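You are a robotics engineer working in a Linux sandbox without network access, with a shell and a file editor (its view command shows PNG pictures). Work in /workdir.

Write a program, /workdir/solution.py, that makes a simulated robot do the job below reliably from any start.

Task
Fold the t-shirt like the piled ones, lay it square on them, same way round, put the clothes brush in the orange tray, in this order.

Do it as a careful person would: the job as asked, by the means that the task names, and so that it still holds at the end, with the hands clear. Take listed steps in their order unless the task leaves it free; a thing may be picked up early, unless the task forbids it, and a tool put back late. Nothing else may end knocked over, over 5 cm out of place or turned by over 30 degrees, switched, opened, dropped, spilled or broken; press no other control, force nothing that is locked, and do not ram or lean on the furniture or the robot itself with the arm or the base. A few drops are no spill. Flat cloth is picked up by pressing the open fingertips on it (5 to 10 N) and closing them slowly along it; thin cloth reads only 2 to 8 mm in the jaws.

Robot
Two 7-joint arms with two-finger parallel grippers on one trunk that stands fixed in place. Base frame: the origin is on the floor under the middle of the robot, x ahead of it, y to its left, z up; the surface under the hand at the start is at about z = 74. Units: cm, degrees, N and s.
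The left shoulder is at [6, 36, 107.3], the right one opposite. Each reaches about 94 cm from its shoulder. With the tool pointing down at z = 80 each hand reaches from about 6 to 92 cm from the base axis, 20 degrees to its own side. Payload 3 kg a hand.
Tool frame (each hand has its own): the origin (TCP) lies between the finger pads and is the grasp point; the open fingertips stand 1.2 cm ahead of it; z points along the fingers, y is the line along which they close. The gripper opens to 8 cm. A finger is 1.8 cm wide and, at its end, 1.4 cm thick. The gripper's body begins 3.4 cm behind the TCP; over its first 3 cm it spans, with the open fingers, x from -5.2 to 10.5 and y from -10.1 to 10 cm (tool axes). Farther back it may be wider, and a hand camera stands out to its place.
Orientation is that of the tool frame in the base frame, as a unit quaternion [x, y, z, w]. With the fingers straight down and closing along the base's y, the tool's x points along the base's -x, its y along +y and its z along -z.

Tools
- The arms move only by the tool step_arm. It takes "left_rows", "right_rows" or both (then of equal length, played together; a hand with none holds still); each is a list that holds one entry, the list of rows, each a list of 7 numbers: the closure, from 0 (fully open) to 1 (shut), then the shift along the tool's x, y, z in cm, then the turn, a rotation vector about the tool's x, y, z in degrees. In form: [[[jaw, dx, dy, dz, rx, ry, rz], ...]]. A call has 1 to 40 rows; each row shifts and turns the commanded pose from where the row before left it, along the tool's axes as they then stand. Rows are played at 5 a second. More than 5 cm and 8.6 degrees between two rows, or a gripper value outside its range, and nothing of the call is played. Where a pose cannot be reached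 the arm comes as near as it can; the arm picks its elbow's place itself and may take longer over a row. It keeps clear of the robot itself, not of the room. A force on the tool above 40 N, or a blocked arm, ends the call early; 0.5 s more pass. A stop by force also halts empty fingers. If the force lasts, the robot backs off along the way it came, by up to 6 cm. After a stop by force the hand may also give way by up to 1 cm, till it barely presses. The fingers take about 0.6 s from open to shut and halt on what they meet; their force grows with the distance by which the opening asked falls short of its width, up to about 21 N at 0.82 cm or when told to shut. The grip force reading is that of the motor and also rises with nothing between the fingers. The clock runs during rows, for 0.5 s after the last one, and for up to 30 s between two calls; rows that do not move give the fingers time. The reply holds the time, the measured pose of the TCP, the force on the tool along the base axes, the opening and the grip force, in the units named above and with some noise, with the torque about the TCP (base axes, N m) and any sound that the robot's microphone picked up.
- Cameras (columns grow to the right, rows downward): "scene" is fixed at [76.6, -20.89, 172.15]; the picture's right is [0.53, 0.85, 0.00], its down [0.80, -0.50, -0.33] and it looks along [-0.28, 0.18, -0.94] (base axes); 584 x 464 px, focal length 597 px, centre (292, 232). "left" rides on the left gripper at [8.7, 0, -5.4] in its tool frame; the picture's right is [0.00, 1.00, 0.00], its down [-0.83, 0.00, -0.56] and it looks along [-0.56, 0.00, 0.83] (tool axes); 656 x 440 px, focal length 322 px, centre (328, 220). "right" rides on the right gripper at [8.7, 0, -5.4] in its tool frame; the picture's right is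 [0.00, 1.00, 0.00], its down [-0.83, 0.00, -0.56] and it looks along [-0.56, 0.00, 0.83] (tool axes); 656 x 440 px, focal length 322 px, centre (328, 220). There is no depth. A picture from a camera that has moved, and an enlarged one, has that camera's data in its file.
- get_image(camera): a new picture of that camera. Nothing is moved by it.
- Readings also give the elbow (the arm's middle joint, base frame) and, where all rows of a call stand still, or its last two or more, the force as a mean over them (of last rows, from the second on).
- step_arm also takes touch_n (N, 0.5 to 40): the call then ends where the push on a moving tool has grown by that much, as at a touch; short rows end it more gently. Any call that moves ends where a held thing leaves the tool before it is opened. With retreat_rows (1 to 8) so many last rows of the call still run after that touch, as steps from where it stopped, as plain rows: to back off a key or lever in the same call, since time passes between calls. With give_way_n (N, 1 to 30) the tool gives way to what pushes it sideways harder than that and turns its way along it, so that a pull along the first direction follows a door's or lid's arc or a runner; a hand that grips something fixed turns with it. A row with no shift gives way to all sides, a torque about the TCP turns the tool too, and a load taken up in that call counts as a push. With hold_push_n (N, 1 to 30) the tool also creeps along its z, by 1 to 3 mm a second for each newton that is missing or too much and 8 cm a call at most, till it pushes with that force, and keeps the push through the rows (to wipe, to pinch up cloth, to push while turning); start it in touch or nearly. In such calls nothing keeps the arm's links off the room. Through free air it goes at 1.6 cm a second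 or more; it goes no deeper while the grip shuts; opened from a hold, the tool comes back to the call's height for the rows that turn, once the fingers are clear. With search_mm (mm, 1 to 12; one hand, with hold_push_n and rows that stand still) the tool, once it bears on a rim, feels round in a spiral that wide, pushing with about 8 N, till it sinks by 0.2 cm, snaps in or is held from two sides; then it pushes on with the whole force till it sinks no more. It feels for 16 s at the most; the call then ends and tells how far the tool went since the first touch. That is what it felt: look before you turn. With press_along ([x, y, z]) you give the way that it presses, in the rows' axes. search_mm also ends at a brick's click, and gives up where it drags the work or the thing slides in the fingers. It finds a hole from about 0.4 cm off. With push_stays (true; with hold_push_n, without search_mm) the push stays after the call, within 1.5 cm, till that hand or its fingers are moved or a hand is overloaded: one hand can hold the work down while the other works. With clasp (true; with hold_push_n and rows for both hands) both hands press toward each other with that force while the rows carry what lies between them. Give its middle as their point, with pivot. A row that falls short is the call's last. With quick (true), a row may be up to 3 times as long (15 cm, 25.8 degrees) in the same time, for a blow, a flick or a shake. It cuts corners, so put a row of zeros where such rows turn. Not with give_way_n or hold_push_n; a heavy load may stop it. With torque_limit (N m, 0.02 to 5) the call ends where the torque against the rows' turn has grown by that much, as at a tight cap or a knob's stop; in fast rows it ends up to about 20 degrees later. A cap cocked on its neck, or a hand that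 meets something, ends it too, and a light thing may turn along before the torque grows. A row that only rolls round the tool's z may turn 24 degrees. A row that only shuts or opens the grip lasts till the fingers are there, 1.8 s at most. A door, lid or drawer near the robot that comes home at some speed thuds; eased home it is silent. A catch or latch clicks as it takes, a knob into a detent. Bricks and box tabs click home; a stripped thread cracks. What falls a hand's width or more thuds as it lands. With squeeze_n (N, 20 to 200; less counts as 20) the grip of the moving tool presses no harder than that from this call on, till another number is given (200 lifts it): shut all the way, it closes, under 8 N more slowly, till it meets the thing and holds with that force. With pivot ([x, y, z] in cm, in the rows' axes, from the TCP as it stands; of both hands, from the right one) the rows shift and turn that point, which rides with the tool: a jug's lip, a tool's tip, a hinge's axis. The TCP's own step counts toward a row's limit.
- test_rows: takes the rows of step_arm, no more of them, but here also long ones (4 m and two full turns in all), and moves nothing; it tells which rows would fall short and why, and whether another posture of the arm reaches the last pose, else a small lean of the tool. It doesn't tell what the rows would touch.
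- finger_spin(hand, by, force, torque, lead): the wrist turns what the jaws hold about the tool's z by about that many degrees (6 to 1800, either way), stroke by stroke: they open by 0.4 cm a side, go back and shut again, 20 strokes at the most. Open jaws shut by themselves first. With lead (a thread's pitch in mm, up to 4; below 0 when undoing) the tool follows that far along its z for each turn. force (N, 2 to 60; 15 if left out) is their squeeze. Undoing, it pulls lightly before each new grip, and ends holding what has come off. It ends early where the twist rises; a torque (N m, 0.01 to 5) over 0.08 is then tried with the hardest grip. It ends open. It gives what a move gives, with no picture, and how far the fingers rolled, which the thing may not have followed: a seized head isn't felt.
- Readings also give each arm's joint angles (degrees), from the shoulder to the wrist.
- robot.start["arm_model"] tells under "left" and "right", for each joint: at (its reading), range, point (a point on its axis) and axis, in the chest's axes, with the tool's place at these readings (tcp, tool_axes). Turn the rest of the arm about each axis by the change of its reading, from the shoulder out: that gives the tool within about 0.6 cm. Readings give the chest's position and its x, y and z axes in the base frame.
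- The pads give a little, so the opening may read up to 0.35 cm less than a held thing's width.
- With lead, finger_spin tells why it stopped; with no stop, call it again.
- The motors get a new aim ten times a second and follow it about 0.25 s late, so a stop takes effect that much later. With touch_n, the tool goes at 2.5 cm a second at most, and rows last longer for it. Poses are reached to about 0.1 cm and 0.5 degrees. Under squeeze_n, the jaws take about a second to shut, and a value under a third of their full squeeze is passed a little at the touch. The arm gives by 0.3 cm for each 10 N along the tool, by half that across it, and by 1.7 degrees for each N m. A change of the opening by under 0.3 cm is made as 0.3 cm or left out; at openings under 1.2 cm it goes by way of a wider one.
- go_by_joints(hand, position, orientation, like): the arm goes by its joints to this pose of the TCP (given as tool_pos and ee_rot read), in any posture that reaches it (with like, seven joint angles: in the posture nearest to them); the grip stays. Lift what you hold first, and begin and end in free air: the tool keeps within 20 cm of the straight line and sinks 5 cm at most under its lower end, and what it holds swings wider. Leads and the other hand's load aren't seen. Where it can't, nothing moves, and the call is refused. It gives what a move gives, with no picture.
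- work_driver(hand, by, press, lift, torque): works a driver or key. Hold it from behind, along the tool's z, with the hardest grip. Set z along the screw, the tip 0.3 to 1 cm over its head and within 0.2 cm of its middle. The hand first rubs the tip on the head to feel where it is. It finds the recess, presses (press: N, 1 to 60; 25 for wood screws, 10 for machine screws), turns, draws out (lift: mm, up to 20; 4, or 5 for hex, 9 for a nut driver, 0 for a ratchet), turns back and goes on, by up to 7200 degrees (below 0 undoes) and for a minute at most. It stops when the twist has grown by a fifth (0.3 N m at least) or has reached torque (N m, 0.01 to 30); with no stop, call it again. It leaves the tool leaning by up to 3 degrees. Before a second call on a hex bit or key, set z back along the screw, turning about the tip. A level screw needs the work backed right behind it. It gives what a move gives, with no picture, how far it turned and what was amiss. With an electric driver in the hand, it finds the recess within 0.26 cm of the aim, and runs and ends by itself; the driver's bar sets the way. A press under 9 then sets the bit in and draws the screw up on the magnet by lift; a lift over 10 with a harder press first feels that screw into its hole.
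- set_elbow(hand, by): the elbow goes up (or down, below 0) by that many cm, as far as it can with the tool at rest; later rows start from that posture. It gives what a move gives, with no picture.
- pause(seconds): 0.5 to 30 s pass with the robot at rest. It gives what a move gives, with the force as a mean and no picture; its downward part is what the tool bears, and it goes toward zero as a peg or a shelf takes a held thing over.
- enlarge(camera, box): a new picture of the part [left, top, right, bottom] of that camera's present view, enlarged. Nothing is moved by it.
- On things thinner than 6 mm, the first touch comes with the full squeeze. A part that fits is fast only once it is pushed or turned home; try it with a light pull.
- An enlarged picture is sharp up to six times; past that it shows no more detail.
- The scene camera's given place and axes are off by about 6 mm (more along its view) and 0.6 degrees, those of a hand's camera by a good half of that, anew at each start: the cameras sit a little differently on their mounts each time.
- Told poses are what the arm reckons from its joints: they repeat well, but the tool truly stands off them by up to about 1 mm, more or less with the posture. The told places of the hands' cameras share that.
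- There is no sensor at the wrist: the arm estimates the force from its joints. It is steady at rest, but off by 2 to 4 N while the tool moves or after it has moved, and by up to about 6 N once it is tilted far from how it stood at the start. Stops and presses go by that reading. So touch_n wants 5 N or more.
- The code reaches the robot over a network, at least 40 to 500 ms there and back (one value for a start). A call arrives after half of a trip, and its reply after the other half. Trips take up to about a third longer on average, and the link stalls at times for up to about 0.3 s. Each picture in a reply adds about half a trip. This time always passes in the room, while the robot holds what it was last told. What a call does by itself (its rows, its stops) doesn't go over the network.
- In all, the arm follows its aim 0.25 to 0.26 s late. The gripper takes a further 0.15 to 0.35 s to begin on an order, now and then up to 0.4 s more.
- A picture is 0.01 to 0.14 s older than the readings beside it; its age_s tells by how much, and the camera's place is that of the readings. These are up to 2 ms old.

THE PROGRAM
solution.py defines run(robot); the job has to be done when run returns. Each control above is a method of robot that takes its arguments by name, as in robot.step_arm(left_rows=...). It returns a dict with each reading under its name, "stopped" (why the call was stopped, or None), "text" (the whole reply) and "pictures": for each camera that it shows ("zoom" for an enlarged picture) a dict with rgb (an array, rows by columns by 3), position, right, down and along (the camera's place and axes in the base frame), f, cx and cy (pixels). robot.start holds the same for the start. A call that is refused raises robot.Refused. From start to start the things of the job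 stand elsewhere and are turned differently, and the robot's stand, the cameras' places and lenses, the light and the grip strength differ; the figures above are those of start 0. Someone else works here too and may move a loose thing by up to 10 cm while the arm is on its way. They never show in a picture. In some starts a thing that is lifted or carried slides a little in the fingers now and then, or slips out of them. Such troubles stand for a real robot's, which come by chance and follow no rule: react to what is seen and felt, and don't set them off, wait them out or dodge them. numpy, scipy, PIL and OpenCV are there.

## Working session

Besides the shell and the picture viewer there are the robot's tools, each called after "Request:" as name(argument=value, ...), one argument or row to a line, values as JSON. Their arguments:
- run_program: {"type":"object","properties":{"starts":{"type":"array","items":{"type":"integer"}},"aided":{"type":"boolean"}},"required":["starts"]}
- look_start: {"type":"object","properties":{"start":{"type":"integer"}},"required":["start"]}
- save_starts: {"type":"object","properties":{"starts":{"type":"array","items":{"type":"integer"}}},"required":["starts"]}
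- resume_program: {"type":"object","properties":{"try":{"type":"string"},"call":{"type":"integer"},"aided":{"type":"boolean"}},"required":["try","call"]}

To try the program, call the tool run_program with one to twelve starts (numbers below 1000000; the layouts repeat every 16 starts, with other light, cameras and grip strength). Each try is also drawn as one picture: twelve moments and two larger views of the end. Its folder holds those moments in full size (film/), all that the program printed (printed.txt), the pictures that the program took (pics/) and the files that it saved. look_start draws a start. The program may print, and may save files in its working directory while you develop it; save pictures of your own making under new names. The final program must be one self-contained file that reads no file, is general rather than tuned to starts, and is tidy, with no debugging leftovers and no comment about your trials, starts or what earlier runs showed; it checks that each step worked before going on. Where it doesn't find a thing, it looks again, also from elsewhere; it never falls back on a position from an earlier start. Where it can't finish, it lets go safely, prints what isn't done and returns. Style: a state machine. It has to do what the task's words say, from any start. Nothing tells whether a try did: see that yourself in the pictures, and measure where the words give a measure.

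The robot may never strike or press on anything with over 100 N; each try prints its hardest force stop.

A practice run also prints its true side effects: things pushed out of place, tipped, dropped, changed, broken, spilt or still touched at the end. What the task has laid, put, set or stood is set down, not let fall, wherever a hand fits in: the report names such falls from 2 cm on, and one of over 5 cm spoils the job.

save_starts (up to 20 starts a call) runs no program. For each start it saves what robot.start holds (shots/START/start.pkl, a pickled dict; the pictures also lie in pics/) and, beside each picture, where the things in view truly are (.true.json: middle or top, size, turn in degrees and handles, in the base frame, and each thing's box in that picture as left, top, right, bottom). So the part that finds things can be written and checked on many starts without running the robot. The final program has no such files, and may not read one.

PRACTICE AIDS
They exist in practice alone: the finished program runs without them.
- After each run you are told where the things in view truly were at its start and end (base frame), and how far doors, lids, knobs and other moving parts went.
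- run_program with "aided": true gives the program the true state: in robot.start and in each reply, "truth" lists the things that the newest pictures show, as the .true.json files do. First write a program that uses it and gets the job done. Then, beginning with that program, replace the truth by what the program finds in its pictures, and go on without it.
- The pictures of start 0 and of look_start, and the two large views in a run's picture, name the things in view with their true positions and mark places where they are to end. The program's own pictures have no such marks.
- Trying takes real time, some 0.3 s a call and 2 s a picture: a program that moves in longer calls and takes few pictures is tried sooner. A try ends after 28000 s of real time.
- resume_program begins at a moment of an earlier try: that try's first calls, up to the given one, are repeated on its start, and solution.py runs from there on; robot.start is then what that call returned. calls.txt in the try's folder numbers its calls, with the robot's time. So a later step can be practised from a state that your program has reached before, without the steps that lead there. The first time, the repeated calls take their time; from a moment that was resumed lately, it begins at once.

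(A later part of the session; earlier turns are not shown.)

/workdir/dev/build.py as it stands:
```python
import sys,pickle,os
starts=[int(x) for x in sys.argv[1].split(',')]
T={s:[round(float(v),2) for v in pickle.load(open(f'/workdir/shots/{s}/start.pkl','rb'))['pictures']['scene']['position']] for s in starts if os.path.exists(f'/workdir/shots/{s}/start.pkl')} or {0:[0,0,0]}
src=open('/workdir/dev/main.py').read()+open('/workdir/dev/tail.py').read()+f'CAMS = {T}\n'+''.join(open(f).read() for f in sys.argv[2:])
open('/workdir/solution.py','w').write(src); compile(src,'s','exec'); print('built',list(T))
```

Request:
run_program(
  starts=[2,3,4,6,8,10,14,15,9,11,13,1],
  aided=true,
)

```text
start 2: the program ran to its end; ended at 44 s after 15 calls; force stops 0; side effects: none; picture: runs/046_start2/film.png
truly, at the start (base frame, cm): purple t-shirt middle [61.8, -19.4, 75.1], its own corners (two of the hem, then the upper outer ends) [[60.0, -5.6, 77.4], [91.7, -15.1, 74.2], [52.6, 11.1, 74.1], [62.4, -52.8, 74.1]], the middle of its top edge [40.2, -25.2, 74.2], 53% lying open; clothes brush middle [63.0, 28.0, 75.8], turned -25.0 degrees; crew tray top [77.0, 25.0, 74.4], turned -90.0 degrees
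truly, at the end (base frame, cm): purple t-shirt middle [61.8, -19.4, 75.1], its own corners (two of the hem, then the upper outer ends) [[60.0, -5.6, 77.4], [91.7, -15.1, 74.2], [52.6, 11.1, 74.1], [62.4, -52.8, 74.1]], the middle of its top edge [40.2, -25.2, 74.2], 53% lying open; clothes brush middle [63.0, 28.0, 75.8], turned -25.0 degrees; crew tray top [77.0, 25.0, 74.4], turned -90.0 degrees; folded purple t-shirt middle [58.9, -72.9, 78.9], turned -88.0 degrees
pile [ 58.9 -72.6   0. ] 1.6
(44, -35, -2) short: 0

start 3: the program ran to its end; ended at 44 s after 15 calls; force stops 0; side effects: none; picture: runs/046_start3/film.png
truly, at the start (base frame, cm): purple t-shirt middle [63.1, -28.2, 75.1], its own corners (two of the hem, then the upper outer ends) [[61.2, -14.4, 77.4], [93.0, -23.7, 74.2], [53.7, 2.2, 74.1], [64.0, -61.6, 74.1]], the middle of its top edge [41.5, -34.2, 74.2], 53% lying open; clothes brush middle [47.3, 12.5, 75.8], turned -86.0 degrees; crew tray top [77.0, 15.0, 74.4], turned -90.0 degrees; orange tray middle [77.0, 15.0, 75.7], turned -90.0 degrees
truly, at the end (base frame, cm): purple t-shirt middle [63.1, -28.2, 75.1], its own corners (two of the hem, then the upper outer ends) [[61.2, -14.4, 77.4], [93.0, -23.7, 74.2], [53.7, 2.2, 74.1], [64.0, -61.6, 74.1]], the middle of its top edge [41.5, -34.2, 74.2], 53% lying open; clothes brush middle [47.3, 12.5, 75.8], turned -86.0 degrees; crew tray top [77.0, 15.0, 74.4], turned -90.0 degrees
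pile [ 56.7 -80.3   0. ] -6.9
(44, -35, 6) short: 0

start 4: the program ran to its end; ended at 49 s after 15 calls; force stops 0; side effects: none; picture: runs/046_start4/film.png
truly, at the start (base frame, cm): purple t-shirt middle [55.3, -23.1, 75.1], its own corners (two of the hem, then the upper outer ends) [[53.7, -9.2, 77.4], [85.3, -19.0, 74.2], [46.4, 7.5, 74.1], [55.7, -56.5, 74.1]], the middle of its top edge [33.6, -28.7, 74.2], 53% lying open; clothes brush middle [48.0, 19.1, 75.8], turned 22.0 degrees; crew tray top [72.0, 20.0, 74.4], turned -90.0 degrees; orange tray middle [72.0, 20.0, 75.7], turned -90.0 degrees
truly, at the end (base frame, cm): purple t-shirt middle [55.3, -23.1, 75.1], its own corners (two of the hem, then the upper outer ends) [[53.7, -9.2, 77.4], [85.3, -19.0, 74.2], [46.4, 7.5, 74.1], [55.6, -56.5, 74.1]], the middle of its top edge [33.6, -28.7, 74.2], 53% lying open; clothes brush middle [48.0, 19.1, 75.8], turned 22.0 degrees; crew tray top [72.0, 20.0, 74.4], turned -90.0 degrees; orange tray middle [72.0, 20.0, 75.7], turned -90.0 degrees
pile [ 54.6 -76.8   0. ] 1.4
(47, -36, -2) short: 0

start 6: the program ran to its end; ended at 45 s after 15 calls; force stops 0; side effects: none; picture: runs/046_start6/film.png
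truly, at the start (base frame, cm): purple t-shirt middle [56.8, -29.4, 75.1], its own corners (two of the hem, then the upper outer ends) [[55.0, -15.6, 77.4], [86.7, -25.1, 74.2], [47.6, 1.1, 74.1], [57.4, -62.8, 74.1]], the middle of its top edge [35.2, -35.2, 74.2], 53% lying open; clothes brush middle [46.6, 9.2, 75.8], turned -176.0 degrees; crew tray top [72.0, 15.0, 74.4], turned -90.0 degrees; orange tray middle [72.0, 15.0, 75.7], turned -90.0 degrees
truly, at the end (base frame, cm): purple t-shirt middle [56.8, -29.4, 75.1], its own corners (two of the hem, then the upper outer ends) [[55.0, -15.6, 77.4], [86.7, -25.1, 74.2], [47.6, 1.1, 74.1], [57.4, -62.8, 74.1]], the middle of its top edge [35.2, -35.2, 74.2], 53% lying open; clothes brush middle [46.6, 9.2, 75.8], turned -176.0 degrees; crew tray top [72.0, 15.0, 74.4], turned -90.0 degrees
pile [ 56.6 -78.3   0. ] 2.1
(47, -36, -10) short: 0

start 8: the program ran to its end; ended at 46 s after 15 calls; force stops 0; side effects: none; picture: runs/046_start8/film.png
truly, at the start (base frame, cm): purple t-shirt middle [55.5, -27.8, 75.1], its own corners (two of the hem, then the upper outer ends) [[53.8, -14.0, 77.4], [85.5, -23.6, 74.2], [46.4, 2.7, 74.1], [56.0, -61.2, 74.1]], the middle of its top edge [33.9, -33.5, 74.2], 53% lying open; clothes brush middle [41.2, 13.8, 75.8], turned -49.0 degrees; crew tray top [72.0, 15.0, 74.4], turned -90.0 degrees; orange tray middle [72.0, 15.0, 75.7], turned -90.0 degrees
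truly, at the end (base frame, cm): purple t-shirt middle [55.5, -27.8, 75.1], its own corners (two of the hem, then the upper outer ends) [[53.8, -14.0, 77.4], [85.5, -23.6, 74.2], [46.4, 2.7, 74.1], [56.0, -61.2, 74.1]], the middle of its top edge [33.9, -33.5, 74.2], 53% lying open; clothes brush middle [41.2, 13.8, 75.8], turned -49.0 degrees; crew tray top [72.0, 15.0, 74.4], turned -90.0 degrees
pile [ 56.5 -82.5   0. ] 3.2
(50, -37, 4) short: 0

start 10: the program ran to its end; ended at 50 s after 16 calls; force stops 0; side effects: none; picture: runs/046_start10/film.png
truly, at the start (base frame, cm): purple t-shirt middle [51.8, -14.4, 75.1], its own corners (two of the hem, then the upper outer ends) [[50.1, -0.6, 77.4], [81.7, -10.1, 74.2], [42.6, 16.1, 74.1], [52.4, -47.8, 74.1]], the middle of its top edge [30.2, -20.2, 74.2], 53% lying open; clothes brush middle [53.4, 28.4, 75.8], turned 71.0 degrees; crew tray top [67.0, 30.0, 74.4], turned -90.0 degrees; orange tray middle [67.0, 30.0, 75.7], turned -90.0 degrees
truly, at the end (base frame, cm): purple t-shirt middle [51.8, -14.4, 75.1], its own corners (two of the hem, then the upper outer ends) [[50.1, -0.6, 77.4], [81.7, -10.1, 74.2], [42.6, 16.1, 74.1], [52.4, -47.8, 74.1]], the middle of its top edge [30.2, -20.2, 74.2], 53% lying open; clothes brush middle [53.4, 28.4, 75.8], turned 71.0 degrees; crew tray top [67.0, 30.0, 74.4], turned -90.0 degrees; orange tray middle [67.0, 30.0, 75.7], turned -90.0 degrees; folded purple t-shirt middle [53.1, -66.2, 78.9], turned -93.0 degrees; folded purple t-shirt middle [53.2, -65.7, 76.9], turned -92.0 degrees; folded purple t-shirt middle [52.6, -66.2, 75.0], turned -94.0 degrees
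pile [ 52.4 -66.6   0. ] -2.5
(58, -35, -2) short: 2

start 14: the program ran to its end; ended at 61 s after 31 calls; force stops 0; side effects: none; picture: runs/046_start14/film.png
truly, at the start (base frame, cm): purple t-shirt middle [61.8, -24.4, 75.1], its own corners (two of the hem, then the upper outer ends) [[60.0, -10.6, 77.4], [91.7, -20.1, 74.2], [52.6, 6.1, 74.1], [62.4, -57.8, 74.1]], the middle of its top edge [40.2, -30.2, 74.2], 53% lying open; clothes brush middle [47.9, 17.1, 75.8], turned -75.0 degrees; crew tray top [77.0, 20.0, 74.4], turned -90.0 degrees; orange tray middle [77.0, 20.0, 75.7], turned -90.0 degrees
truly, at the end (base frame, cm): purple t-shirt middle [61.8, -24.4, 75.1], its own corners (two of the hem, then the upper outer ends) [[60.0, -10.6, 77.4], [91.7, -20.1, 74.2], [52.6, 6.1, 74.1], [62.4, -57.8, 74.1]], the middle of its top edge [40.2, -30.2, 74.2], 53% lying open; clothes brush middle [47.9, 17.1, 75.8], turned -75.0 degrees; crew tray top [77.0, 20.0, 74.4], turned -90.0 degrees
pile [ 57.2 -74.2   0. ] -5.3
(61, -35, -2) short: 20

start 15: the program ran to its end; ended at 62 s after 27 calls; force stops 0; side effects: none; picture: runs/046_start15/film.png
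truly, at the start (base frame, cm): purple t-shirt middle [62.5, -27.8, 75.1], its own corners (two of the hem, then the upper outer ends) [[60.8, -14.0, 77.4], [92.5, -23.6, 74.2], [53.4, 2.7, 74.3], [63.0, -61.2, 74.1]], the middle of its top edge [40.9, -33.5, 74.2], 53% lying open; clothes brush middle [56.6, 5.9, 75.8], turned -3.0 degrees; crew tray top [77.0, 15.0, 74.4], turned -90.0 degrees; orange tray middle [77.0, 15.0, 75.7], turned -90.0 degrees
truly, at the end (base frame, cm): purple t-shirt middle [62.5, -27.8, 75.1], its own corners (two of the hem, then the upper outer ends) [[60.8, -14.0, 77.4], [92.5, -23.6, 74.2], [53.4, 2.7, 74.3], [63.0, -61.2, 74.1]], the middle of its top edge [40.9, -33.5, 74.2], 53% lying open; clothes brush middle [56.6, 5.9, 75.8], turned -3.0 degrees; crew tray top [77.0, 15.0, 74.4], turned -90.0 degrees
pile [ 60.  -77.3   0. ] 1.3
(61, -35, -8) short: 14

start 9: the program ran to its end; ended at 61 s after 27 calls; force stops 0; side effects: none; picture: runs/046_start9/film.png
truly, at the start (base frame, cm): purple t-shirt middle [56.8, -19.4, 75.1], its own corners (two of the hem, then the upper outer ends) [[55.0, -5.6, 77.4], [86.7, -15.1, 74.2], [47.6, 11.1, 74.1], [57.4, -52.8, 74.1]], the middle of its top edge [35.2, -25.2, 74.2], 53% lying open; clothes brush middle [55.2, 24.8, 75.8], turned 75.0 degrees; crew tray top [72.0, 25.0, 74.4], turned -90.0 degrees; orange tray middle [72.0, 25.0, 75.7], turned -90.0 degrees
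truly, at the end (base frame, cm): purple t-shirt middle [56.8, -19.4, 75.1], its own corners (two of the hem, then the upper outer ends) [[55.0, -5.6, 77.4], [86.7, -15.1, 74.2], [47.6, 11.1, 74.1], [57.4, -52.8, 74.1]], the middle of its top edge [35.2, -25.2, 74.2], 53% lying open; clothes brush middle [55.2, 24.8, 75.8], turned 75.0 degrees; crew tray top [72.0, 25.0, 74.4], turned -90.0 degrees; orange tray middle [72.0, 25.0, 75.7], turned -90.0 degrees; folded purple t-shirt middle [58.2, -72.1, 78.9], turned -79.0 degrees; folded purple t-shirt middle [58.2, -71.5, 76.9], turned -78.0 degrees
pile [ 58.3 -72.1   0. ] 11.7
(64, -34, -8) short: 13

start 11: the program ran to its end; ended at 40 s after 20 calls; force stops 0; side effects: none; picture: runs/046_start11/film.png
truly, at the start (base frame, cm): purple t-shirt middle [46.8, -24.4, 75.1], its own corners (two of the hem, then the upper outer ends) [[45.0, -10.6, 77.4], [76.7, -20.1, 74.2], [37.6, 6.1, 74.1], [47.4, -57.8, 74.1]], the middle of its top edge [25.2, -30.2, 74.2], 53% lying open; clothes brush middle [38.0, 24.7, 75.8], turned 9.0 degrees; crew tray top [62.0, 20.0, 74.4], turned -90.0 degrees; orange tray middle [62.0, 20.0, 75.7], turned -90.0 degrees
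truly, at the end (base frame, cm): purple t-shirt middle [46.8, -24.4, 75.1], its own corners (two of the hem, then the upper outer ends) [[45.0, -10.6, 77.4], [76.7, -20.1, 74.2], [37.6, 6.1, 74.1], [47.4, -57.8, 74.1]], the middle of its top edge [25.2, -30.2, 74.2], 53% lying open; clothes brush middle [38.0, 24.7, 75.8], turned 9.0 degrees; crew tray top [62.0, 20.0, 74.4], turned -90.0 degrees; folded purple t-shirt middle [51.5, -77.7, 78.9], turned -93.0 degrees
pile [ 51.6 -77.7   0. ] -3.1
the t-shirt could not be carried to the pile
(55, -35, 8) short: 12

start 13: the program ran to its end; ended at 49 s after 15 calls; force stops 0; side effects: none; picture: runs/046_start13/film.png
truly, at the start (base frame, cm): purple t-shirt middle [46.8, -14.4, 75.1], its own corners (two of the hem, then the upper outer ends) [[45.1, -0.6, 77.4], [76.7, -10.1, 74.2], [37.6, 16.1, 74.1], [47.4, -47.8, 74.1]], the middle of its top edge [25.2, -20.2, 74.2], 53% lying open; clothes brush middle [28.9, 25.3, 75.8], turned -168.0 degrees; crew tray top [62.0, 30.0, 74.4], turned -90.0 degrees; orange tray middle [62.0, 30.0, 75.7], turned -90.0 degrees
truly, at the end (base frame, cm): purple t-shirt middle [46.8, -14.4, 75.1], its own corners (two of the hem, then the upper outer ends) [[45.1, -0.6, 77.4], [76.7, -10.1, 74.2], [37.6, 16.1, 74.1], [47.4, -47.8, 74.1]], the middle of its top edge [25.2, -20.2, 74.2], 53% lying open; clothes brush middle [28.9, 25.3, 75.8], turned -168.0 degrees; crew tray top [62.0, 30.0, 74.4], turned -90.0 degrees; orange tray middle [62.0, 30.0, 75.7], turned -90.0 degrees; folded purple t-shirt middle [42.8, -68.1, 78.9], turned -105.0 degrees; folded purple t-shirt middle [43.1, -67.5, 76.9], turned -104.0 degrees; folded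 purple t-shirt middle [42.4, -68.0, 75.0], turned -106.0 degrees
pile [ 43.3 -68.4   0. ] -14.7
(44, -37, -10) short: 0

start 1: the program ran to its end; ended at 41 s after 20 calls; force stops 0; side effects: none; picture: runs/046_start1/film.png
truly, at the start (base frame, cm): purple t-shirt middle [48.0, -17.5, 75.1], its own corners (two of the hem, then the upper outer ends) [[46.2, -3.7, 77.4], [77.9, -13.1, 74.2], [38.7, 12.9, 74.1], [48.8, -50.9, 74.1]], the middle of its top edge [26.4, -23.4, 74.2], 53% lying open; clothes brush middle [41.1, 28.7, 75.8], turned 164.0 degrees; crew tray top [62.0, 25.0, 74.4], turned -90.0 degrees; orange tray middle [62.0, 25.0, 75.7], turned -90.0 degrees
truly, at the end (base frame, cm): purple t-shirt middle [48.0, -17.5, 75.1], its own corners (two of the hem, then the upper outer ends) [[46.2, -3.7, 77.4], [77.9, -13.1, 74.2], [38.7, 12.9, 74.1], [48.8, -50.9, 74.1]], the middle of its top edge [26.4, -23.4, 74.2], 53% lying open; clothes brush middle [41.1, 28.7, 75.8], turned 164.0 degrees; crew tray top [62.0, 25.0, 74.4], turned -90.0 degrees; folded purple t-shirt middle [48.8, -72.3, 78.9], turned -78.0 degrees; folded purple t-shirt middle [48.7, -71.7, 76.9], turned -77.0 degrees; folded purple t-shirt middle [48.3, -72.5, 75.0], turned -79.0 degrees
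pile [ 49.  -72.2   0. ] 12.0
the t-shirt could not be carried to the pile
(58, -37, 2) short: 12
```

```bash
cd /workdir; ls; ls dev; wc -l dev/main.py dev/tail.py dev/build.py; cat dev/main.py
```

```text
dev
pics
runs
shots
solution.py
start0
tmp
btest.py
build.py
cmp.py
e1.py
e10.py
e11.py
e12.py
e13.py
e14.py
e15.py
e16.py
e17.py
e18.py
e19.py
e2.py
e20.py
e21.py
e22.py
e23.py
e24.py
e25.py
e26.py
e27.py
e28.py
e29.py
e3.py
e30.py
e31.py
e32.py
e4.py
e5.py
e6.py
e7.py
e8.py
e9.py
endview.py
lib0.py
main.py
main_v1.py
ptest.py
sheet.py
tail.py
v.py
viz.py
vtest.py
x.py
  774 dev/main.py
   49 dev/tail.py
    5 dev/build.py
  828 total
"""Fold the t-shirt, lay it square on the pile, then put the clothes brush in the tray.

The shirt is lifted by its shoulders and laid down folded in half. Both hands then take it
along one side fold and lay it on the pile in a to-and-fro sweep that turns both sides
under. The left arm cannot reach the pile, so the pile is slid near for this and slid
back afterwards. Units are cm, degrees and N, in the base frame.
"""
import math
import re
from collections import Counter, namedtuple

import cv2
import numpy as np
from scipy.ndimage import map_coordinates
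from scipy.optimize import minimize
from scipy.spatial.transform import Rotation

HANDS = ("left", "right")
SHOULDER = {"left": np.array([6.0, 36.0, 107.3]), "right": np.array([6.0, -36.0, 107.3])}
REST = {"left": np.array([46.0, 36.0, 106.0]), "right": np.array([46.0, -40.0, 106.0])}
REST_POSTURE = [0, -18, 0, 140, 0, 58, 0]
CAMERA_MOUNT = np.array([8.7, 0.0, -5.4])
SPAN_MIN, SPAN_MAX = 27.0, 69.0
TABLE = 74.0

# Half of the flat shirt's top edge, as (depth behind the collar's points, distance from the middle).
SEAM = np.array([(2.6, 0), (2.4, 3), (2.0, 5), (1.3, 6.5), (0, 7.8), (1.7, 9), (2.3, 10),
                 (4.0, 14), (5.7, 18), (6.6, 20), (7.85, 22)])
SHIRT_LENGTH = 68.5
SHIRT_HALF_WIDTH = 24.5
# Half of a piled shirt's outline, as (distance toward the collar, distance from the middle).
PILED = np.array([(-18.2, 0), (-18.2, 5), (-17.6, 12.5), (-16.5, 13.7), (13.5, 13.8), (14.7, 13),
                  (15.3, 10), (17.1, 7), (15.9, 4), (15.7, 0)])
FOLDED_LENGTH, FOLDED_WIDTH = 36.3, 28.6
PILE_TOP = TABLE + 5.9
BRUSH_SIZE = (11.0, 3.8, 3.6)
TRAY_SIZE = (18.0, 11.0, 3.5)

SHOULDER_GRIP = (9.1, 22.0)
SIDE_FOLD = 13.0
HEM_LANDING = 5.9
SEAM_GRIP = (3.3, 8.0)
FOLD_GRIP = (2.4, 6.0)
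STRETCH, SPREAD = 1.0, 4.0
# The sweep over the pile: distance from its right side, height over it, turn of the held edge,
# and the lean of the left and right tools.
SWEEP = [(23, 50, -30, 25, 0), (12, 37, -3, 45, 0), (2, 26.5, 0, 50, 10), (9, 21, 0, 45, 20),
         (17.5, 12.5, -1, 40, 30), (24.5, 6, -2.5, 40, 40), (26.5, 3.5, -2.5, 40, 40)]
PUSH_BACK = (32, 1.25)

Place = namedtuple("Place", "at turn")
HalfFold = namedtuple("HalfFold", "seam_end fold_end length")


class Trouble(Exception):
    """A step that cannot be completed."""


# ---------------------------------------------------------------- geometry

def unit(bearing):
    return np.array([math.cos(math.radians(bearing)), math.sin(math.radians(bearing)), 0.0])


def bearing_of(vector):
    return math.degrees(math.atan2(vector[1], vector[0]))


def wrap(angle, period=360.0):
    return (angle + period / 2) % period - period / 2


def level(point, z):
    return np.array([point[0], point[1], z], float)


def apart(a, b):
    return math.hypot(a[0] - b[0], a[1] - b[1])


def spot(place, ahead, left, z):
    """The point at these distances ahead of and to the left of a place, at height z."""
    return level(place.at + ahead * unit(place.turn) + left * unit(place.turn + 90), z)


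def leaning(toward, by):
    """The turn that leans the fingertips of a hanging tool toward a bearing."""
    return Rotation.from_rotvec(unit(toward - 90) * math.radians(by))


def tool(yaw, lean=0.0, toward=None):
    """A hanging tool. At yaw 0 it closes along y and has its camera on the robot's side."""
    hanging = Rotation.from_euler("yz", [180, yaw], degrees=True)
    return leaning(yaw if toward is None else toward, lean) * hanging


def arm_span(hand, point, turn):
    """How far the arm has to stretch from shoulder to wrist for this pose."""
    axis = turn.apply([0, 0, 1])
    wrist = point - 20.7 * axis - SHOULDER[hand]
    along = wrist @ axis
    return math.hypot(along, math.sqrt(max(wrist @ wrist - along ** 2, 0)) - 8.8)


def within_reach(hand, point, turn):
    """The pose, with the tool leaned just enough for the arm to take it."""
    outward = bearing_of(point - SHOULDER[hand])
    if arm_span(hand, point, turn) < SPAN_MIN:
        turns = [turn * Rotation.from_euler("y", by, degrees=True) for by in range(26)]
    else:
        turns = [leaning(outward, by) * turn for by in range(70)]
    for candidate in turns:
        if SPAN_MIN <= arm_span(hand, point, candidate) <= SPAN_MAX:
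            return point, candidate
    return point, turns[-1]


def viewpoint(hand, target, height, yaw):
    """A pose whose camera sees the target clear of the fingers, from as steeply above as can be."""
    for back in range(3, 70, 2):
        turn = tool(yaw, math.degrees(math.atan2(back, height)) - 23)
        point = target + [0, 0, height] - back * unit(yaw) - turn.apply(CAMERA_MOUNT)
        if arm_span(hand, point, turn) < SPAN_MAX - 2:
            break
    return point, turn


# ---------------------------------------------------------------- vision

def solid(mask):
    """The patches of a mask, each filled out to its convex hull."""
    mask = cv2.morphologyEx(mask.astype(np.uint8), cv2.MORPH_CLOSE, np.ones((3, 3)))
    filled = np.zeros(mask.shape, np.float32)
    for contour in cv2.findContours(mask, cv2.RETR_EXTERNAL, cv2.CHAIN_APPROX_SIMPLE)[0]:
        cv2.fillConvexPoly(filled, cv2.convexHull(contour), 1.0)
    return filled


class View:
    """One picture, with its colours measured against the bare table's."""

    def __init__(self, picture):
        self.picture = picture
        self.light = np.log(cv2.GaussianBlur(picture["rgb"].astype(np.float32), (0, 0), 0.8) + 8)
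        green = self.light[..., 1]
        red, blue = self.light[..., 0] - green, self.light[..., 2] - green
        plain = (red + blue < 0.22) & (np.abs(red - blue) < 0.45)
        if plain.any():
            plain &= green >= np.median(green[plain])
            red, blue = red - np.median(red[plain]), blue - np.median(blue[plain])
        purple = np.where(blue > 0.03, red + blue, 0)
        full = np.median(purple[purple > 0.25]) if (purple > 0.25).any() else 1.0
        self.cloth = np.clip((purple / full - 0.2) / 0.6, 0, 1)
        orange = (red > 0.36) & (blue < -0.2)
        fringe = cv2.dilate(orange.astype(np.uint8), np.ones((5, 5))) > 0
        self.orange = solid(orange)
        self.wood = solid((red > 0.02) & (blue < -0.14) & (red + blue < 0) & ~fringe)

    def sample(self, layer, points):
        """The layer's values where these points of the room appear; 0 outside the picture."""
        camera = self.picture
        rays = np.asarray(points, float) - camera["position"]
        scale = camera["f"] / np.maximum(rays @ camera["along"], 1e-3)
        column = camera["cx"] - 0.5 + scale * (rays @ camera["right"])
        row = camera["cy"] - 0.5 + scale * (rays @ camera["down"])
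        return map_coordinates(layer, [row, column], order=1)

    def footprint(self, layer, x, y, heights):
        """How surely a body of this colour stands over (x, y) at all these heights."""
        x, y = np.broadcast_arrays(x, y)
        return np.min([self.sample(layer, np.stack([x, y, np.full(x.shape, z)], -1)) for z in heights], axis=0)

    def cloth_ends(self, start, heading, limit):
        """Distance from start, which lies on cloth, to where the cloth ends in this direction."""
        steps = np.arange(0, limit, 0.1)
        bare = self.sample(self.cloth, start + steps[:, None] * unit(heading)) < 0.5
        bare = np.convolve(bare, np.ones(8), "valid") > 7.5
        return steps[np.argmax(bare)] if bare.any() else limit


def fit_outline(view, half, heights, around, within, turns):
    """The place where a mirrored outline best parts cloth from table, and how well it does (0 to 1)."""
    line = np.vstack([half[:0:-1] * [1, -1], half]) @ [1, 1j]
    run_up = np.r_[0, np.cumsum(np.abs(np.diff(line)))]
    line = np.interp(np.arange(0, run_up[-1], 0.8), run_up, line)
    inward = -1j * np.diff(line) / np.abs(np.diff(line))
    line = (line[1:] + line[:-1]) / 2

    def score(x, y, turn, gap, every=1):
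        sides = np.array([line + gap * inward, line - gap * inward])[:, ::every]
        points = np.asarray(x + 1j * y)[..., None, None] + sides * np.exp(1j * math.radians(turn))
        cloth = view.footprint(view.cloth, points.real, points.imag, heights).mean(-1)
        return cloth[..., 0] - cloth[..., 1]

    x, y = np.meshgrid(*[np.arange(c - within, c + within + 0.1) for c in around[:2]])
    coarse = np.array([score(x, y, turn, 1.3, 3) for turn in turns])
    k, i, j = np.unravel_index(coarse.argmax(), coarse.shape)
    best = np.array([x[i, j], y[i, j], turns[k]], float)
    best = minimize(lambda p: -sum(score(*p, gap) for gap in (0.15, 0.4, 0.8, 1.3)), best, method="Nelder-Mead",
                    options={"initial_simplex": best + np.vstack([np.zeros(3), np.diag([0.8, 0.8, 3.0])]),
                             "xatol": 0.02, "fatol": 0.002}).x
    return Place(level(best, 0), best[2]), float(score(*best, 1.0))


def find_collar(view, around, within, half_width=22, least=0.8):
    """The middle between the collar's points of the loose shirt, turned toward its hem."""
    half = SEAM[SEAM[:, 1] <= half_width]
    place, quality = fit_outline(view, half, [TABLE + 0.25], around, within, np.arange(-36, 37, 4))
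    return place if quality > least else None


def find_pile(view, around, within, top=PILE_TOP - 0.6, least=0.6):
    """The pile's middle, turned toward its collars."""
    place, quality = fit_outline(view, PILED, [TABLE + 1, top], around, within, np.arange(-36, 37, 4))
    return place if quality > least else None


def find_half_fold(view, around):
    """The shirt folded in half, with both ends of the line where its right side is to be turned under."""
    collar = find_collar(view, around, 10, half_width=14, least=0.55)
    if collar is None:
        return None
    body = Place(collar.at, collar.turn / 2)
    length = 29 + view.cloth_ends(spot(body, 29, -SIDE_FOLD, TABLE + 1.2), body.turn, 18)
    side = 15 + view.cloth_ends(spot(body, length - 3.5, -15, TABLE + 0.8), body.turn - 90, 16)
    seam_end = spot(collar, np.interp(SIDE_FOLD, SEAM[:, 1], SEAM[:, 0]), -SIDE_FOLD, 0)
    fold_end = spot(body, length, -SIDE_FOLD - np.clip(side - SHIRT_HALF_WIDTH, -3, 3), 0)
    return HalfFold(seam_end, fold_end, apart(seam_end, fold_end) + np.interp(SIDE_FOLD, SEAM[:, 1], SEAM[:, 0]))


def find_box(view, layer, heights, size, slack):
    """The place of the patch of this colour, seen whole, that best fits a length and width."""
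    cell = 0.2
    y, x = np.meshgrid(np.arange(-40, 80, cell), np.arange(12, 100, cell))
    mask = (view.footprint(layer, x, y, heights) > 0.5).astype(np.uint8)
    disc = cv2.getStructuringElement(cv2.MORPH_ELLIPSE, (5, 5))
    mask = cv2.morphologyEx(mask, cv2.MORPH_OPEN, disc)
    seen = (view.footprint(np.ones_like(layer), x, y, heights) > 0.5).astype(np.uint8)
    seen = cv2.erode(seen, disc, borderValue=0)
    best, least = None, slack
    for contour in cv2.findContours(mask, cv2.RETR_EXTERNAL, cv2.CHAIN_APPROX_NONE)[0]:
        corners = cv2.boxPoints(cv2.minAreaRect(contour))[:, ::-1] * cell + [x[0, 0], y[0, 0]]
        short, long = sorted(np.diff(corners[:3], axis=0), key=np.linalg.norm)
        misfit = max(abs(np.linalg.norm(long) - size[0]), abs(np.linalg.norm(short) - size[1]))
        if misfit < least and seen[contour[:, 0, 1], contour[:, 0, 0]].all():
            best, least = Place(level(corners.mean(0), 0), wrap(bearing_of(long), 180)), misfit
    return best


def find_brush(view, foot=TABLE):
    return find_box(view, view.wood, [foot + 2.2, foot + BRUSH_SIZE[2] - 0.2], BRUSH_SIZE, 2.6)


def find_tray(view):
    return find_box(view, view.orange, [TABLE + 1.5, TABLE + TRAY_SIZE[2]], TRAY_SIZE, 3.0)


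def find_table_edge(view, collar):
    """The x of the table's near edge: the first straight line between the collar and the robot."""
    x, y = np.meshgrid(collar.at[0] - np.arange(0.5, 10, 0.1), collar.at[1] + np.arange(-24, 25.0))
    strip = np.array([view.footprint(view.light[..., c], x, y, [TABLE]) for c in range(3)])
    step = np.abs(np.median(strip[..., 6:] - strip[..., :-6], axis=1)).sum(0)
    if step.max() < 0.06:
        return collar.at[0] - 1
    first = np.argmax(step > 0.06)
    return x[0, first + np.argmax(step[first:first + 8]) + 3]


def overhang(view, pile):
    """How far the cloth seen from above reaches past the pile's sides and ends."""
    top = PILE_TOP + 1.5
    probes = [(spot(pile, along, side * 11, top), pile.turn + side * 90, FOLDED_WIDTH / 2 - 11)
              for side in (1, -1) for along in range(-16, 17, 2)]
    probes += [(spot(pile, end * 12, across, top), pile.turn + 90 - end * 90, 6.6)
               for end in (1, -1) for across in range(-12, 13, 2)]
    return max(view.cloth_ends(start, heading, 20) - inside for start, heading, inside in probes)


def find_print(view, pile, z):
    """The middle of the white print on the topmost shirt, as distances ahead and left of the pile's."""
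    along, across = np.meshgrid(np.arange(-14, 9, 0.2), np.arange(-12, 12, 0.2))
    points = spot(pile, 0, 0, z) + along[..., None] * unit(pile.turn) + across[..., None] * unit(pile.turn + 90)
    green = view.sample(view.light[..., 1], points)
    white = (green > np.median(green) + 0.25) & (view.sample(view.cloth, points) < 0.6)
    return np.array([along[white].mean(), across[white].mean()]) if white.sum() > 100 else None


# ---------------------------------------------------------------- motion

class Arms:
    """Both arms, driven through way points given as (position, orientation) in the base frame."""

    def __init__(self, robot):
        self.robot, self.now = robot, robot.start
        self.closure = dict.fromkeys(HANDS, 0.0)

    def at(self, hand):
        return np.array(self.now[hand + "_tool_pos"], float)

    def turn(self, hand):
        return Rotation.from_quat(self.now[hand + "_ee_rot"])

    def width(self, hand):
        return self.now[hand + "_grip_width"]

    def rows(self, ways, step):
        """Rows through the way points for each hand, and the way point that each row leads to."""
        last = {hand: (self.at(hand), self.turn(hand)) for hand in ways}
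        rows, leads_to = {hand: [] for hand in ways}, []
        for index, goals in enumerate(zip(*ways.values())):
            legs = {hand: (goal[0] - last[hand][0], (last[hand][1].inv() * goal[1]).as_rotvec(degrees=True))
                    for hand, goal in zip(ways, goals)}
            count = max(math.ceil(max(np.linalg.norm(shift) / step, np.linalg.norm(spin) / 8.4, 1))
                        for shift, spin in legs.values())
< truncated lines 373-539 >
...ABLE + 2.2), tool(0)) < SPAN_MIN:
            hand, floor, via = "right", TABLE, None
            goal = Place(self.brush.at + 14 * unit(bearing_of(self.tray.at - self.brush.at) / 2 - 15), self.brush.turn)
            arms.rest("left")
            arms.move(left=[(REST["left"] + [0, 26, 4], tool(0))])
        if self.pick_brush(hand):
            self.set_down_brush(hand, goal, floor, via)
        arms.grip(**{hand: 5.8})
        arms.rise(hand)
        if hand == "right":
            arms.rest("right")

    def pick_brush(self, hand):
        arms = self.arms
        arms.set_opening(**{hand: 6.8})
        for _ in range(4):
            middle = bearing_of(self.brush.at - SHOULDER[hand]) + (-15 if hand == "left" else 0)
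            turn = tool(middle + wrap(self.brush.turn - middle, 180))
            arms.must_move(**{hand: [within_reach(hand, level(self.brush.at, z), turn) for z in (98, TABLE + 12)]})
            seen = find_brush(arms.picture(hand))
            if seen is None:
                return False
            still = apart(seen.at, self.brush.at) < 1.5 and abs(wrap(seen.turn - self.brush.turn, 180)) < 6
            self.brush = seen
            if still:
                break
        if hand == "left" and arm_span(hand, level(self.brush.at, TABLE + 2.2), turn) < SPAN_MIN - 1:
            return False
        arms.move(**{hand: [within_reach(hand, level(self.brush.at, TABLE + 6), turn)]})
        if not arms.move(2, touch=9, **{hand: [within_reach(hand, level(self.brush.at, TABLE + 2.2), turn)]}):
            return False
        arms.grip(**{hand: 0})
        return self.holds_brush(hand)

    def holds_brush(self, hand):
        return abs(self.arms.width(hand) - BRUSH_SIZE[1]) < 0.6

    def set_down_brush(self, hand, goal, floor, via):
        """Carry the brush low, see how it sits in the fingers, and lower it until it stands."""
        arms, lift = self.arms, 4.9
        grip_height = arms.at(hand)[2] - TABLE
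        z = TABLE + grip_height + lift
        yaw = bearing_of(arms.turn(hand).apply([-1, 0, 0]))
        turn = tool(yaw + wrap(goal.turn - yaw, 180))
        way = [(level(arms.at(hand), z), arms.turn(hand))]
        if via is not None:
            way.append(within_reach(hand, level(via, z), turn))
        way.append(within_reach(hand, level(goal.at, z), turn))
        if arms.move(3.5, **{hand: way}) and self.holds_brush(hand):
            held = find_brush(arms.picture(hand), TABLE + lift)
            slid = 0 if held is None else np.clip((held.at - goal.at) @ unit(goal.turn), -4, 4)
            if abs(slid) > 1:
                arms.shift(**{hand: [-slid * unit(goal.turn)]})
        if self.holds_brush(hand):
            down = level(arms.at(hand), floor + grip_height - 0.15), arms.turn(hand)
            arms.move(1, touch=7, **{hand: [down]})

    def stow_brush(self):
        arms = self.arms
        around = np.array([58.0, 25.0, TABLE]) if self.tray is None else level(self.tray.at + [-6, 6, 0], TABLE)
        self.tray = arms.search("left", "tray", find_tray, around)
        self.locate_brush(around)
        self.carry_brush(self.tray, TABLE + 0.4)
        return self.check_brush

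    def check_brush(self):
        view = self.arms.look("left", level(self.tray.at, TABLE), height=36)
        tray, brush = find_tray(view), find_brush(view, TABLE + 0.4)
        if tray is None or brush is None:
            return self.stow_brush
        ends = [spot(brush, end * BRUSH_SIZE[0] / 2, 0, 0) - tray.at for end in (1, -1)]
        if any(abs(end @ unit(tray.turn + 90 * k)) > TRAY_SIZE[k] / 2 for end in ends for k in (0, 1)):
            return self.stow_brush
        self.undone.remove("put the brush in the tray")
        self.arms.rest("left")
        return None

    # -- folding the shirt in half

    def grip_shoulders(self):
        arms = self.arms
        self.collar = self.locate_collar(level(self.collar.at + [4, 0, 0], TABLE))
        depth, across = SHOULDER_GRIP
        poses = {hand: within_reach(hand, spot(self.collar, depth, side * across, TABLE + 1.7),
                                    tool(self.collar.turn - side * 25))
                 for hand, side in zip(HANDS, (1, -1))}
        arms.set_opening(left=4.8, right=4.8)
        arms.must_move(**{hand: [(level(point, TABLE + 14), turn)] for hand, (point, turn) in poses.items()})
        for hand, (point, _) in poses.items():
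            view = arms.picture(hand)
            seam = view.cloth_ends(level(point + 2 * unit(self.collar.turn), TABLE + 0.25), self.collar.turn + 180, 10)
            if abs(seam - (2 + depth - SEAM[-1, 0])) > 1.5:
                return self.start_over
        arms.must_move(3.5, **{hand: [pose] for hand, pose in poses.items()})
        arms.pinch(left=[0, 0, 0], right=[0, 0, 0])
        return self.fold_in_half if self.holds_cloth() else self.start_over

    def holds_cloth(self):
        return all(self.arms.width(hand) > 0.15 for hand in HANDS)

    def start_over(self):
        self.let_go()
        return self.grip_shoulders

    def carry_shoulders(self, middles, step):
        across = np.array([0, SHOULDER_GRIP[1] - 0.3, 0])
        ways = {hand: [within_reach(hand, middle + side * across, tool(0)) for middle in np.array(middles, float)]
                for hand, side in zip(HANDS, (1, -1))}
        return self.arms.move(step, **ways) and self.holds_cloth()

    def fold_in_half(self):
        """Lift the shirt till it hangs, lay it down hem first going outward, and bring the shoulders back over it."""
        arms = self.arms
        x0, y0, _ = (arms.at("left") + arms.at("right")) / 2
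        x, y, _ = self.landing.at
        depth = SHOULDER_GRIP[0]
        hanging = TABLE + SHIRT_LENGTH - depth + 0.5
        upright = TABLE + FOLDED_LENGTH - depth + 3.7
        hem, fold = x + self.hem_landing, x + FOLDED_LENGTH + 0.3
        lift = [(x0 + 1, y0, 90), (max(x0 + 3, 44), y0 + 0.27 * (y - y0), 115), (46, y0 + 0.62 * (y - y0), hanging + 1),
                (hem + 5, y, hanging + 4), (hem - 3, y, hanging + 4)]
        lay = [(hem - 1, y, hanging), (hem + 8, y, hanging - 7), (fold + 2, y, upright), (fold, y, upright - 3),
               (fold - 9, y, upright - 10), (x + depth + 2, y, TABLE + 7), (x + depth - 2, y, TABLE + 3)]
        if not self.carry_shoulders(lift, 4):
            return self.start_over
        arms.robot.pause(seconds=0.6)
        if not self.carry_shoulders(lay, 3):
            return self.start_over
        arms.grip(left=4, right=4)
        arms.rest(*HANDS)
        return self.check_half_fold

    def locate_half_fold(self):
        self.half = self.arms.search("left", "half-folded t-shirt", lambda view: find_half_fold(view, self.landing.at),
                                     spot(self.landing, 18, -7, TABLE))

    def check_half_fold(self):
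        self.locate_half_fold()
        if abs(self.half.length - FOLDED_LENGTH) < 3.5:
            return self.fetch_pile
        self.hem_landing += 2 * np.clip(FOLDED_LENGTH - self.half.length, -3, 3)
        self.collar = self.landing
        return self.start_over

    # -- moving the pile

    def locate_pile(self, around, within, **options):
        around = level(around, PILE_TOP)
        yaw = bearing_of(around - SHOULDER["right"])
        self.pile = self.arms.search("right", "pile", lambda view: find_pile(view, around, within, **options),
                                     around, yaw)

    def slide_pile(self, goal, lean, step):
        """Push the lowest shirt of the pile toward the goal with the open fingertips, from its left or right side."""
        arms, start = self.arms, self.pile
        travel, swing = goal.at - start.at, goal.turn - start.turn
        sideways = travel @ unit(start.turn + 90)
        side = -math.copysign(1, sideways)
        lever = np.clip(400 * math.radians(swing) / np.linalg.norm(travel), -6, 6)

        def contact(share, gap=0.0, height=1.7):
            place = Place(start.at + share * travel, start.turn + share * swing)
            ahead, across = travel @ unit(place.turn), abs(travel @ unit(place.turn + 90))
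            along = np.clip((-side * lever * np.linalg.norm(travel) - FOLDED_WIDTH / 2 * ahead) / across, -9, 9)
            choices = [(by, along) for by in range(lean, -9, -1)] + [(-8, along - back) for back in range(1, 9)]
            for by, along in choices:
                tip = 0.9 * math.cos(math.radians(by)) + 1.2 * math.sin(math.radians(max(by, 0)))
                pose = (spot(place, along, side * (FOLDED_WIDTH / 2 + tip + gap), TABLE + height),
                        tool(place.turn + 90, by, place.turn - side * 90))
                if arm_span("right", level(pose[0], TABLE + 1.7), pose[1]) < SPAN_MAX + 1.8:
                    break
            return pose

        arms.must_move(right=[contact(0, 1.8, 22), contact(0, 1.8, 9)])
        pushed = arms.move(2, touch=12, right=[contact(0, 1.8)])
        if pushed:
            way = [contact(share) for share in np.linspace(0, 1, 9)]
            for _ in range(4):
                way = [pose for pose in way if (pose[0] - arms.at("right")) @ travel > 0]
                if not way or arms.move(step, right=way):
                    break
        away = side * unit(goal.turn + 90)
        arms.shift(right=[2.5 * away + [0, 0, 0.5], 4 * away + [0, 0, 14]])
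        return pushed

    def fetch_pile(self):
        """Slide the pile to where both arms reach over it, just clear of the shirt's sleeve."""
        goal = Place(np.array([55.0, self.landing.at[1] - 45.5, 0]), -2.0)
        if self.pile is None:
            self.locate_pile([54, -76], 20)
        else:
            self.locate_pile(self.pile.at, 22)
        miss = self.pile.at - goal.at
        if abs(miss[0]) < 4 and -2.5 < miss[1] < 3.5 and abs(self.pile.turn - goal.turn) < 7:
            return self.grip_side
        before = self.pile
        if abs(miss[1]) < 8 and (abs(miss[0]) > 4 or abs(self.pile.turn - goal.turn) > 7):
            goal = Place(goal.at + [-miss[0] / 2, -16, 0], goal.turn)
        if self.slide_pile(goal, 15, 2.0):
            self.pile_home = self.pile_home or before
            self.pile = goal
        return self.fetch_pile

    def return_pile(self):
        task = "put the pile back in its place"
        if task not in self.undone:
            self.undone.append(task)
        self.locate_pile(self.pile.at, 22, top=PILE_TOP + 1.2, least=0.4)
        miss = self.pile_home.at - self.pile.at
        if np.linalg.norm(miss) < 2.5 or abs(miss @ unit(self.pile.turn + 90)) < 1.5:
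            if np.linalg.norm(miss) < 4.5:
                self.undone.remove(task)
            self.arms.rest("right")
            return self.stow_brush
        if self.slide_pile(self.pile_home, *PUSH_BACK):
            self.pile = self.pile_home
        return self.return_pile

    # -- turning the sides under, on the pile

    def grip_side(self):
        """Pinch through all layers at both ends of the right side's fold line."""
        arms = self.arms
        self.locate_half_fold()
        line = bearing_of(self.half.fold_end - self.half.seam_end)
        right = level(self.half.seam_end + SEAM_GRIP[0] * unit(line) - 0.6 * unit(line + 90), TABLE + 2.2)
        left = level(self.half.fold_end - FOLD_GRIP[0] * unit(line), TABLE + 2.2)
        right_turn, left_turn = tool(line - 55, 5, line + 35), tool(line - 245, 5, line + 205)
        arms.set_opening(left=FOLD_GRIP[1], right=SEAM_GRIP[1])
        arms.must_move(left=[(np.array([55, 25, 105]), tool(-90)), (np.array([64, 15, 100]), tool(-235)),
                             (level(left, 88), left_turn), (left, left_turn)],
                       right=[(np.array([46, -32, 104]), tool(-20)), (np.array([45, -25, 100]), tool(-45)),
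                              (level(right, 88), right_turn), (right, right_turn)])
        arms.pinch(left=[0, 0, 0], right=unit(line + 35))
        if self.holds_cloth():
            return self.lay_on_pile
        self.let_go()
        return self.grip_side

    def lay_on_pile(self):
        """Lift the shirt, turn it round, and sweep it to and fro so that both sides end up underneath."""
        arms, pile = self.arms, self.pile
        middle = (arms.at("left") + arms.at("right")) / 2
        half = apart(arms.at("left"), arms.at("right")) / 2 + STRETCH
        line = bearing_of(arms.at("right") - arms.at("left")) % 360
        along = self.half.length / 2 - apart(middle, self.half.fold_end)
        along = 0.65 - along

        def carry(stations, step):
            ways = {hand: [] for hand in HANDS}
            for point, heading, *leans in stations:
                for hand, end, yaw, lean in zip(HANDS, (heading + 180, heading), (-65, 122), leans):
                    turn = leaning(end + 180, SPREAD) * tool(heading + yaw, lean, heading - 90)
                    ways[hand].append(within_reach(hand, np.asarray(point) + half * unit(end), turn))
            if not (arms.move(step, **ways) and self.holds_cloth()):
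                raise Trouble("the t-shirt could not be carried to the pile")

        sweep = [(spot(pile, along, u - FOLDED_WIDTH / 2, PILE_TOP + z), pile.turn + turn, *leans)
                 for u, z, turn, *leans in SWEEP]
        carry([(level(middle, 80), line, 0, 0), (level(middle + [2, 4, 0], 92), 190, 0, 0), ((53, 5, 104), 205, 0, 0),
               ((55, 5, 122), 235, 0, 0), ((57, 3, 133), 270, 0, 0)], 3.5)
        arms.robot.pause(seconds=0.6)
        carry([((56, -8, 133), 300, 10, 0)] + sweep[:3], 3)
        carry(sweep[3:], 2.5)
        arms.grip(left=2.4, right=2.4)
        out, aside = unit(pile.turn), unit(pile.turn + 90)
        arms.shift(1.5, **{hand: [end * 7 * out, end * 8 * out + 3 * aside + [0, 0, 6]]
                           for hand, end in zip(HANDS, (-1, 1))})
        arms.rise(*HANDS)
        arms.rest(*HANDS)
        return self.pat_flat

    def pat_flat(self):
        """Press the folds flat along both sides and the folded end."""
        arms, turn = self.arms, tool(self.pile.turn + 90)
        arms.set_opening(right=5.6)
        pats = [(11, 11), (0, 11), (-11, 11), (-12, 4), (-12, -4), (-11, -11), (0, -11), (11, -11)]
        for along, across in pats:
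            above = spot(self.pile, along, across, PILE_TOP + 7.5), turn
            arms.move(4, right=[above, (level(above[0], PILE_TOP + 2.3), turn), (level(above[0], PILE_TOP + 2.2), turn), above])
        return self.check_fold

    def check_fold(self):
        view = self.arms.look("right", level(self.pile.at, PILE_TOP), yaw=self.pile.turn)
        mark = find_print(view, self.pile, PILE_TOP + 1.5)
        print("check", overhang(view, self.pile), mark)
        if overhang(view, self.pile) < 2.5 and mark is not None and np.linalg.norm(mark - [-3.5, 0]) < 2.5:
            self.undone.remove("fold the t-shirt")
            self.undone.remove("lay it square on the pile")
        return self.return_pile if self.pile_home else self.stow_brush


def run(robot):
    Job(robot).work()
```

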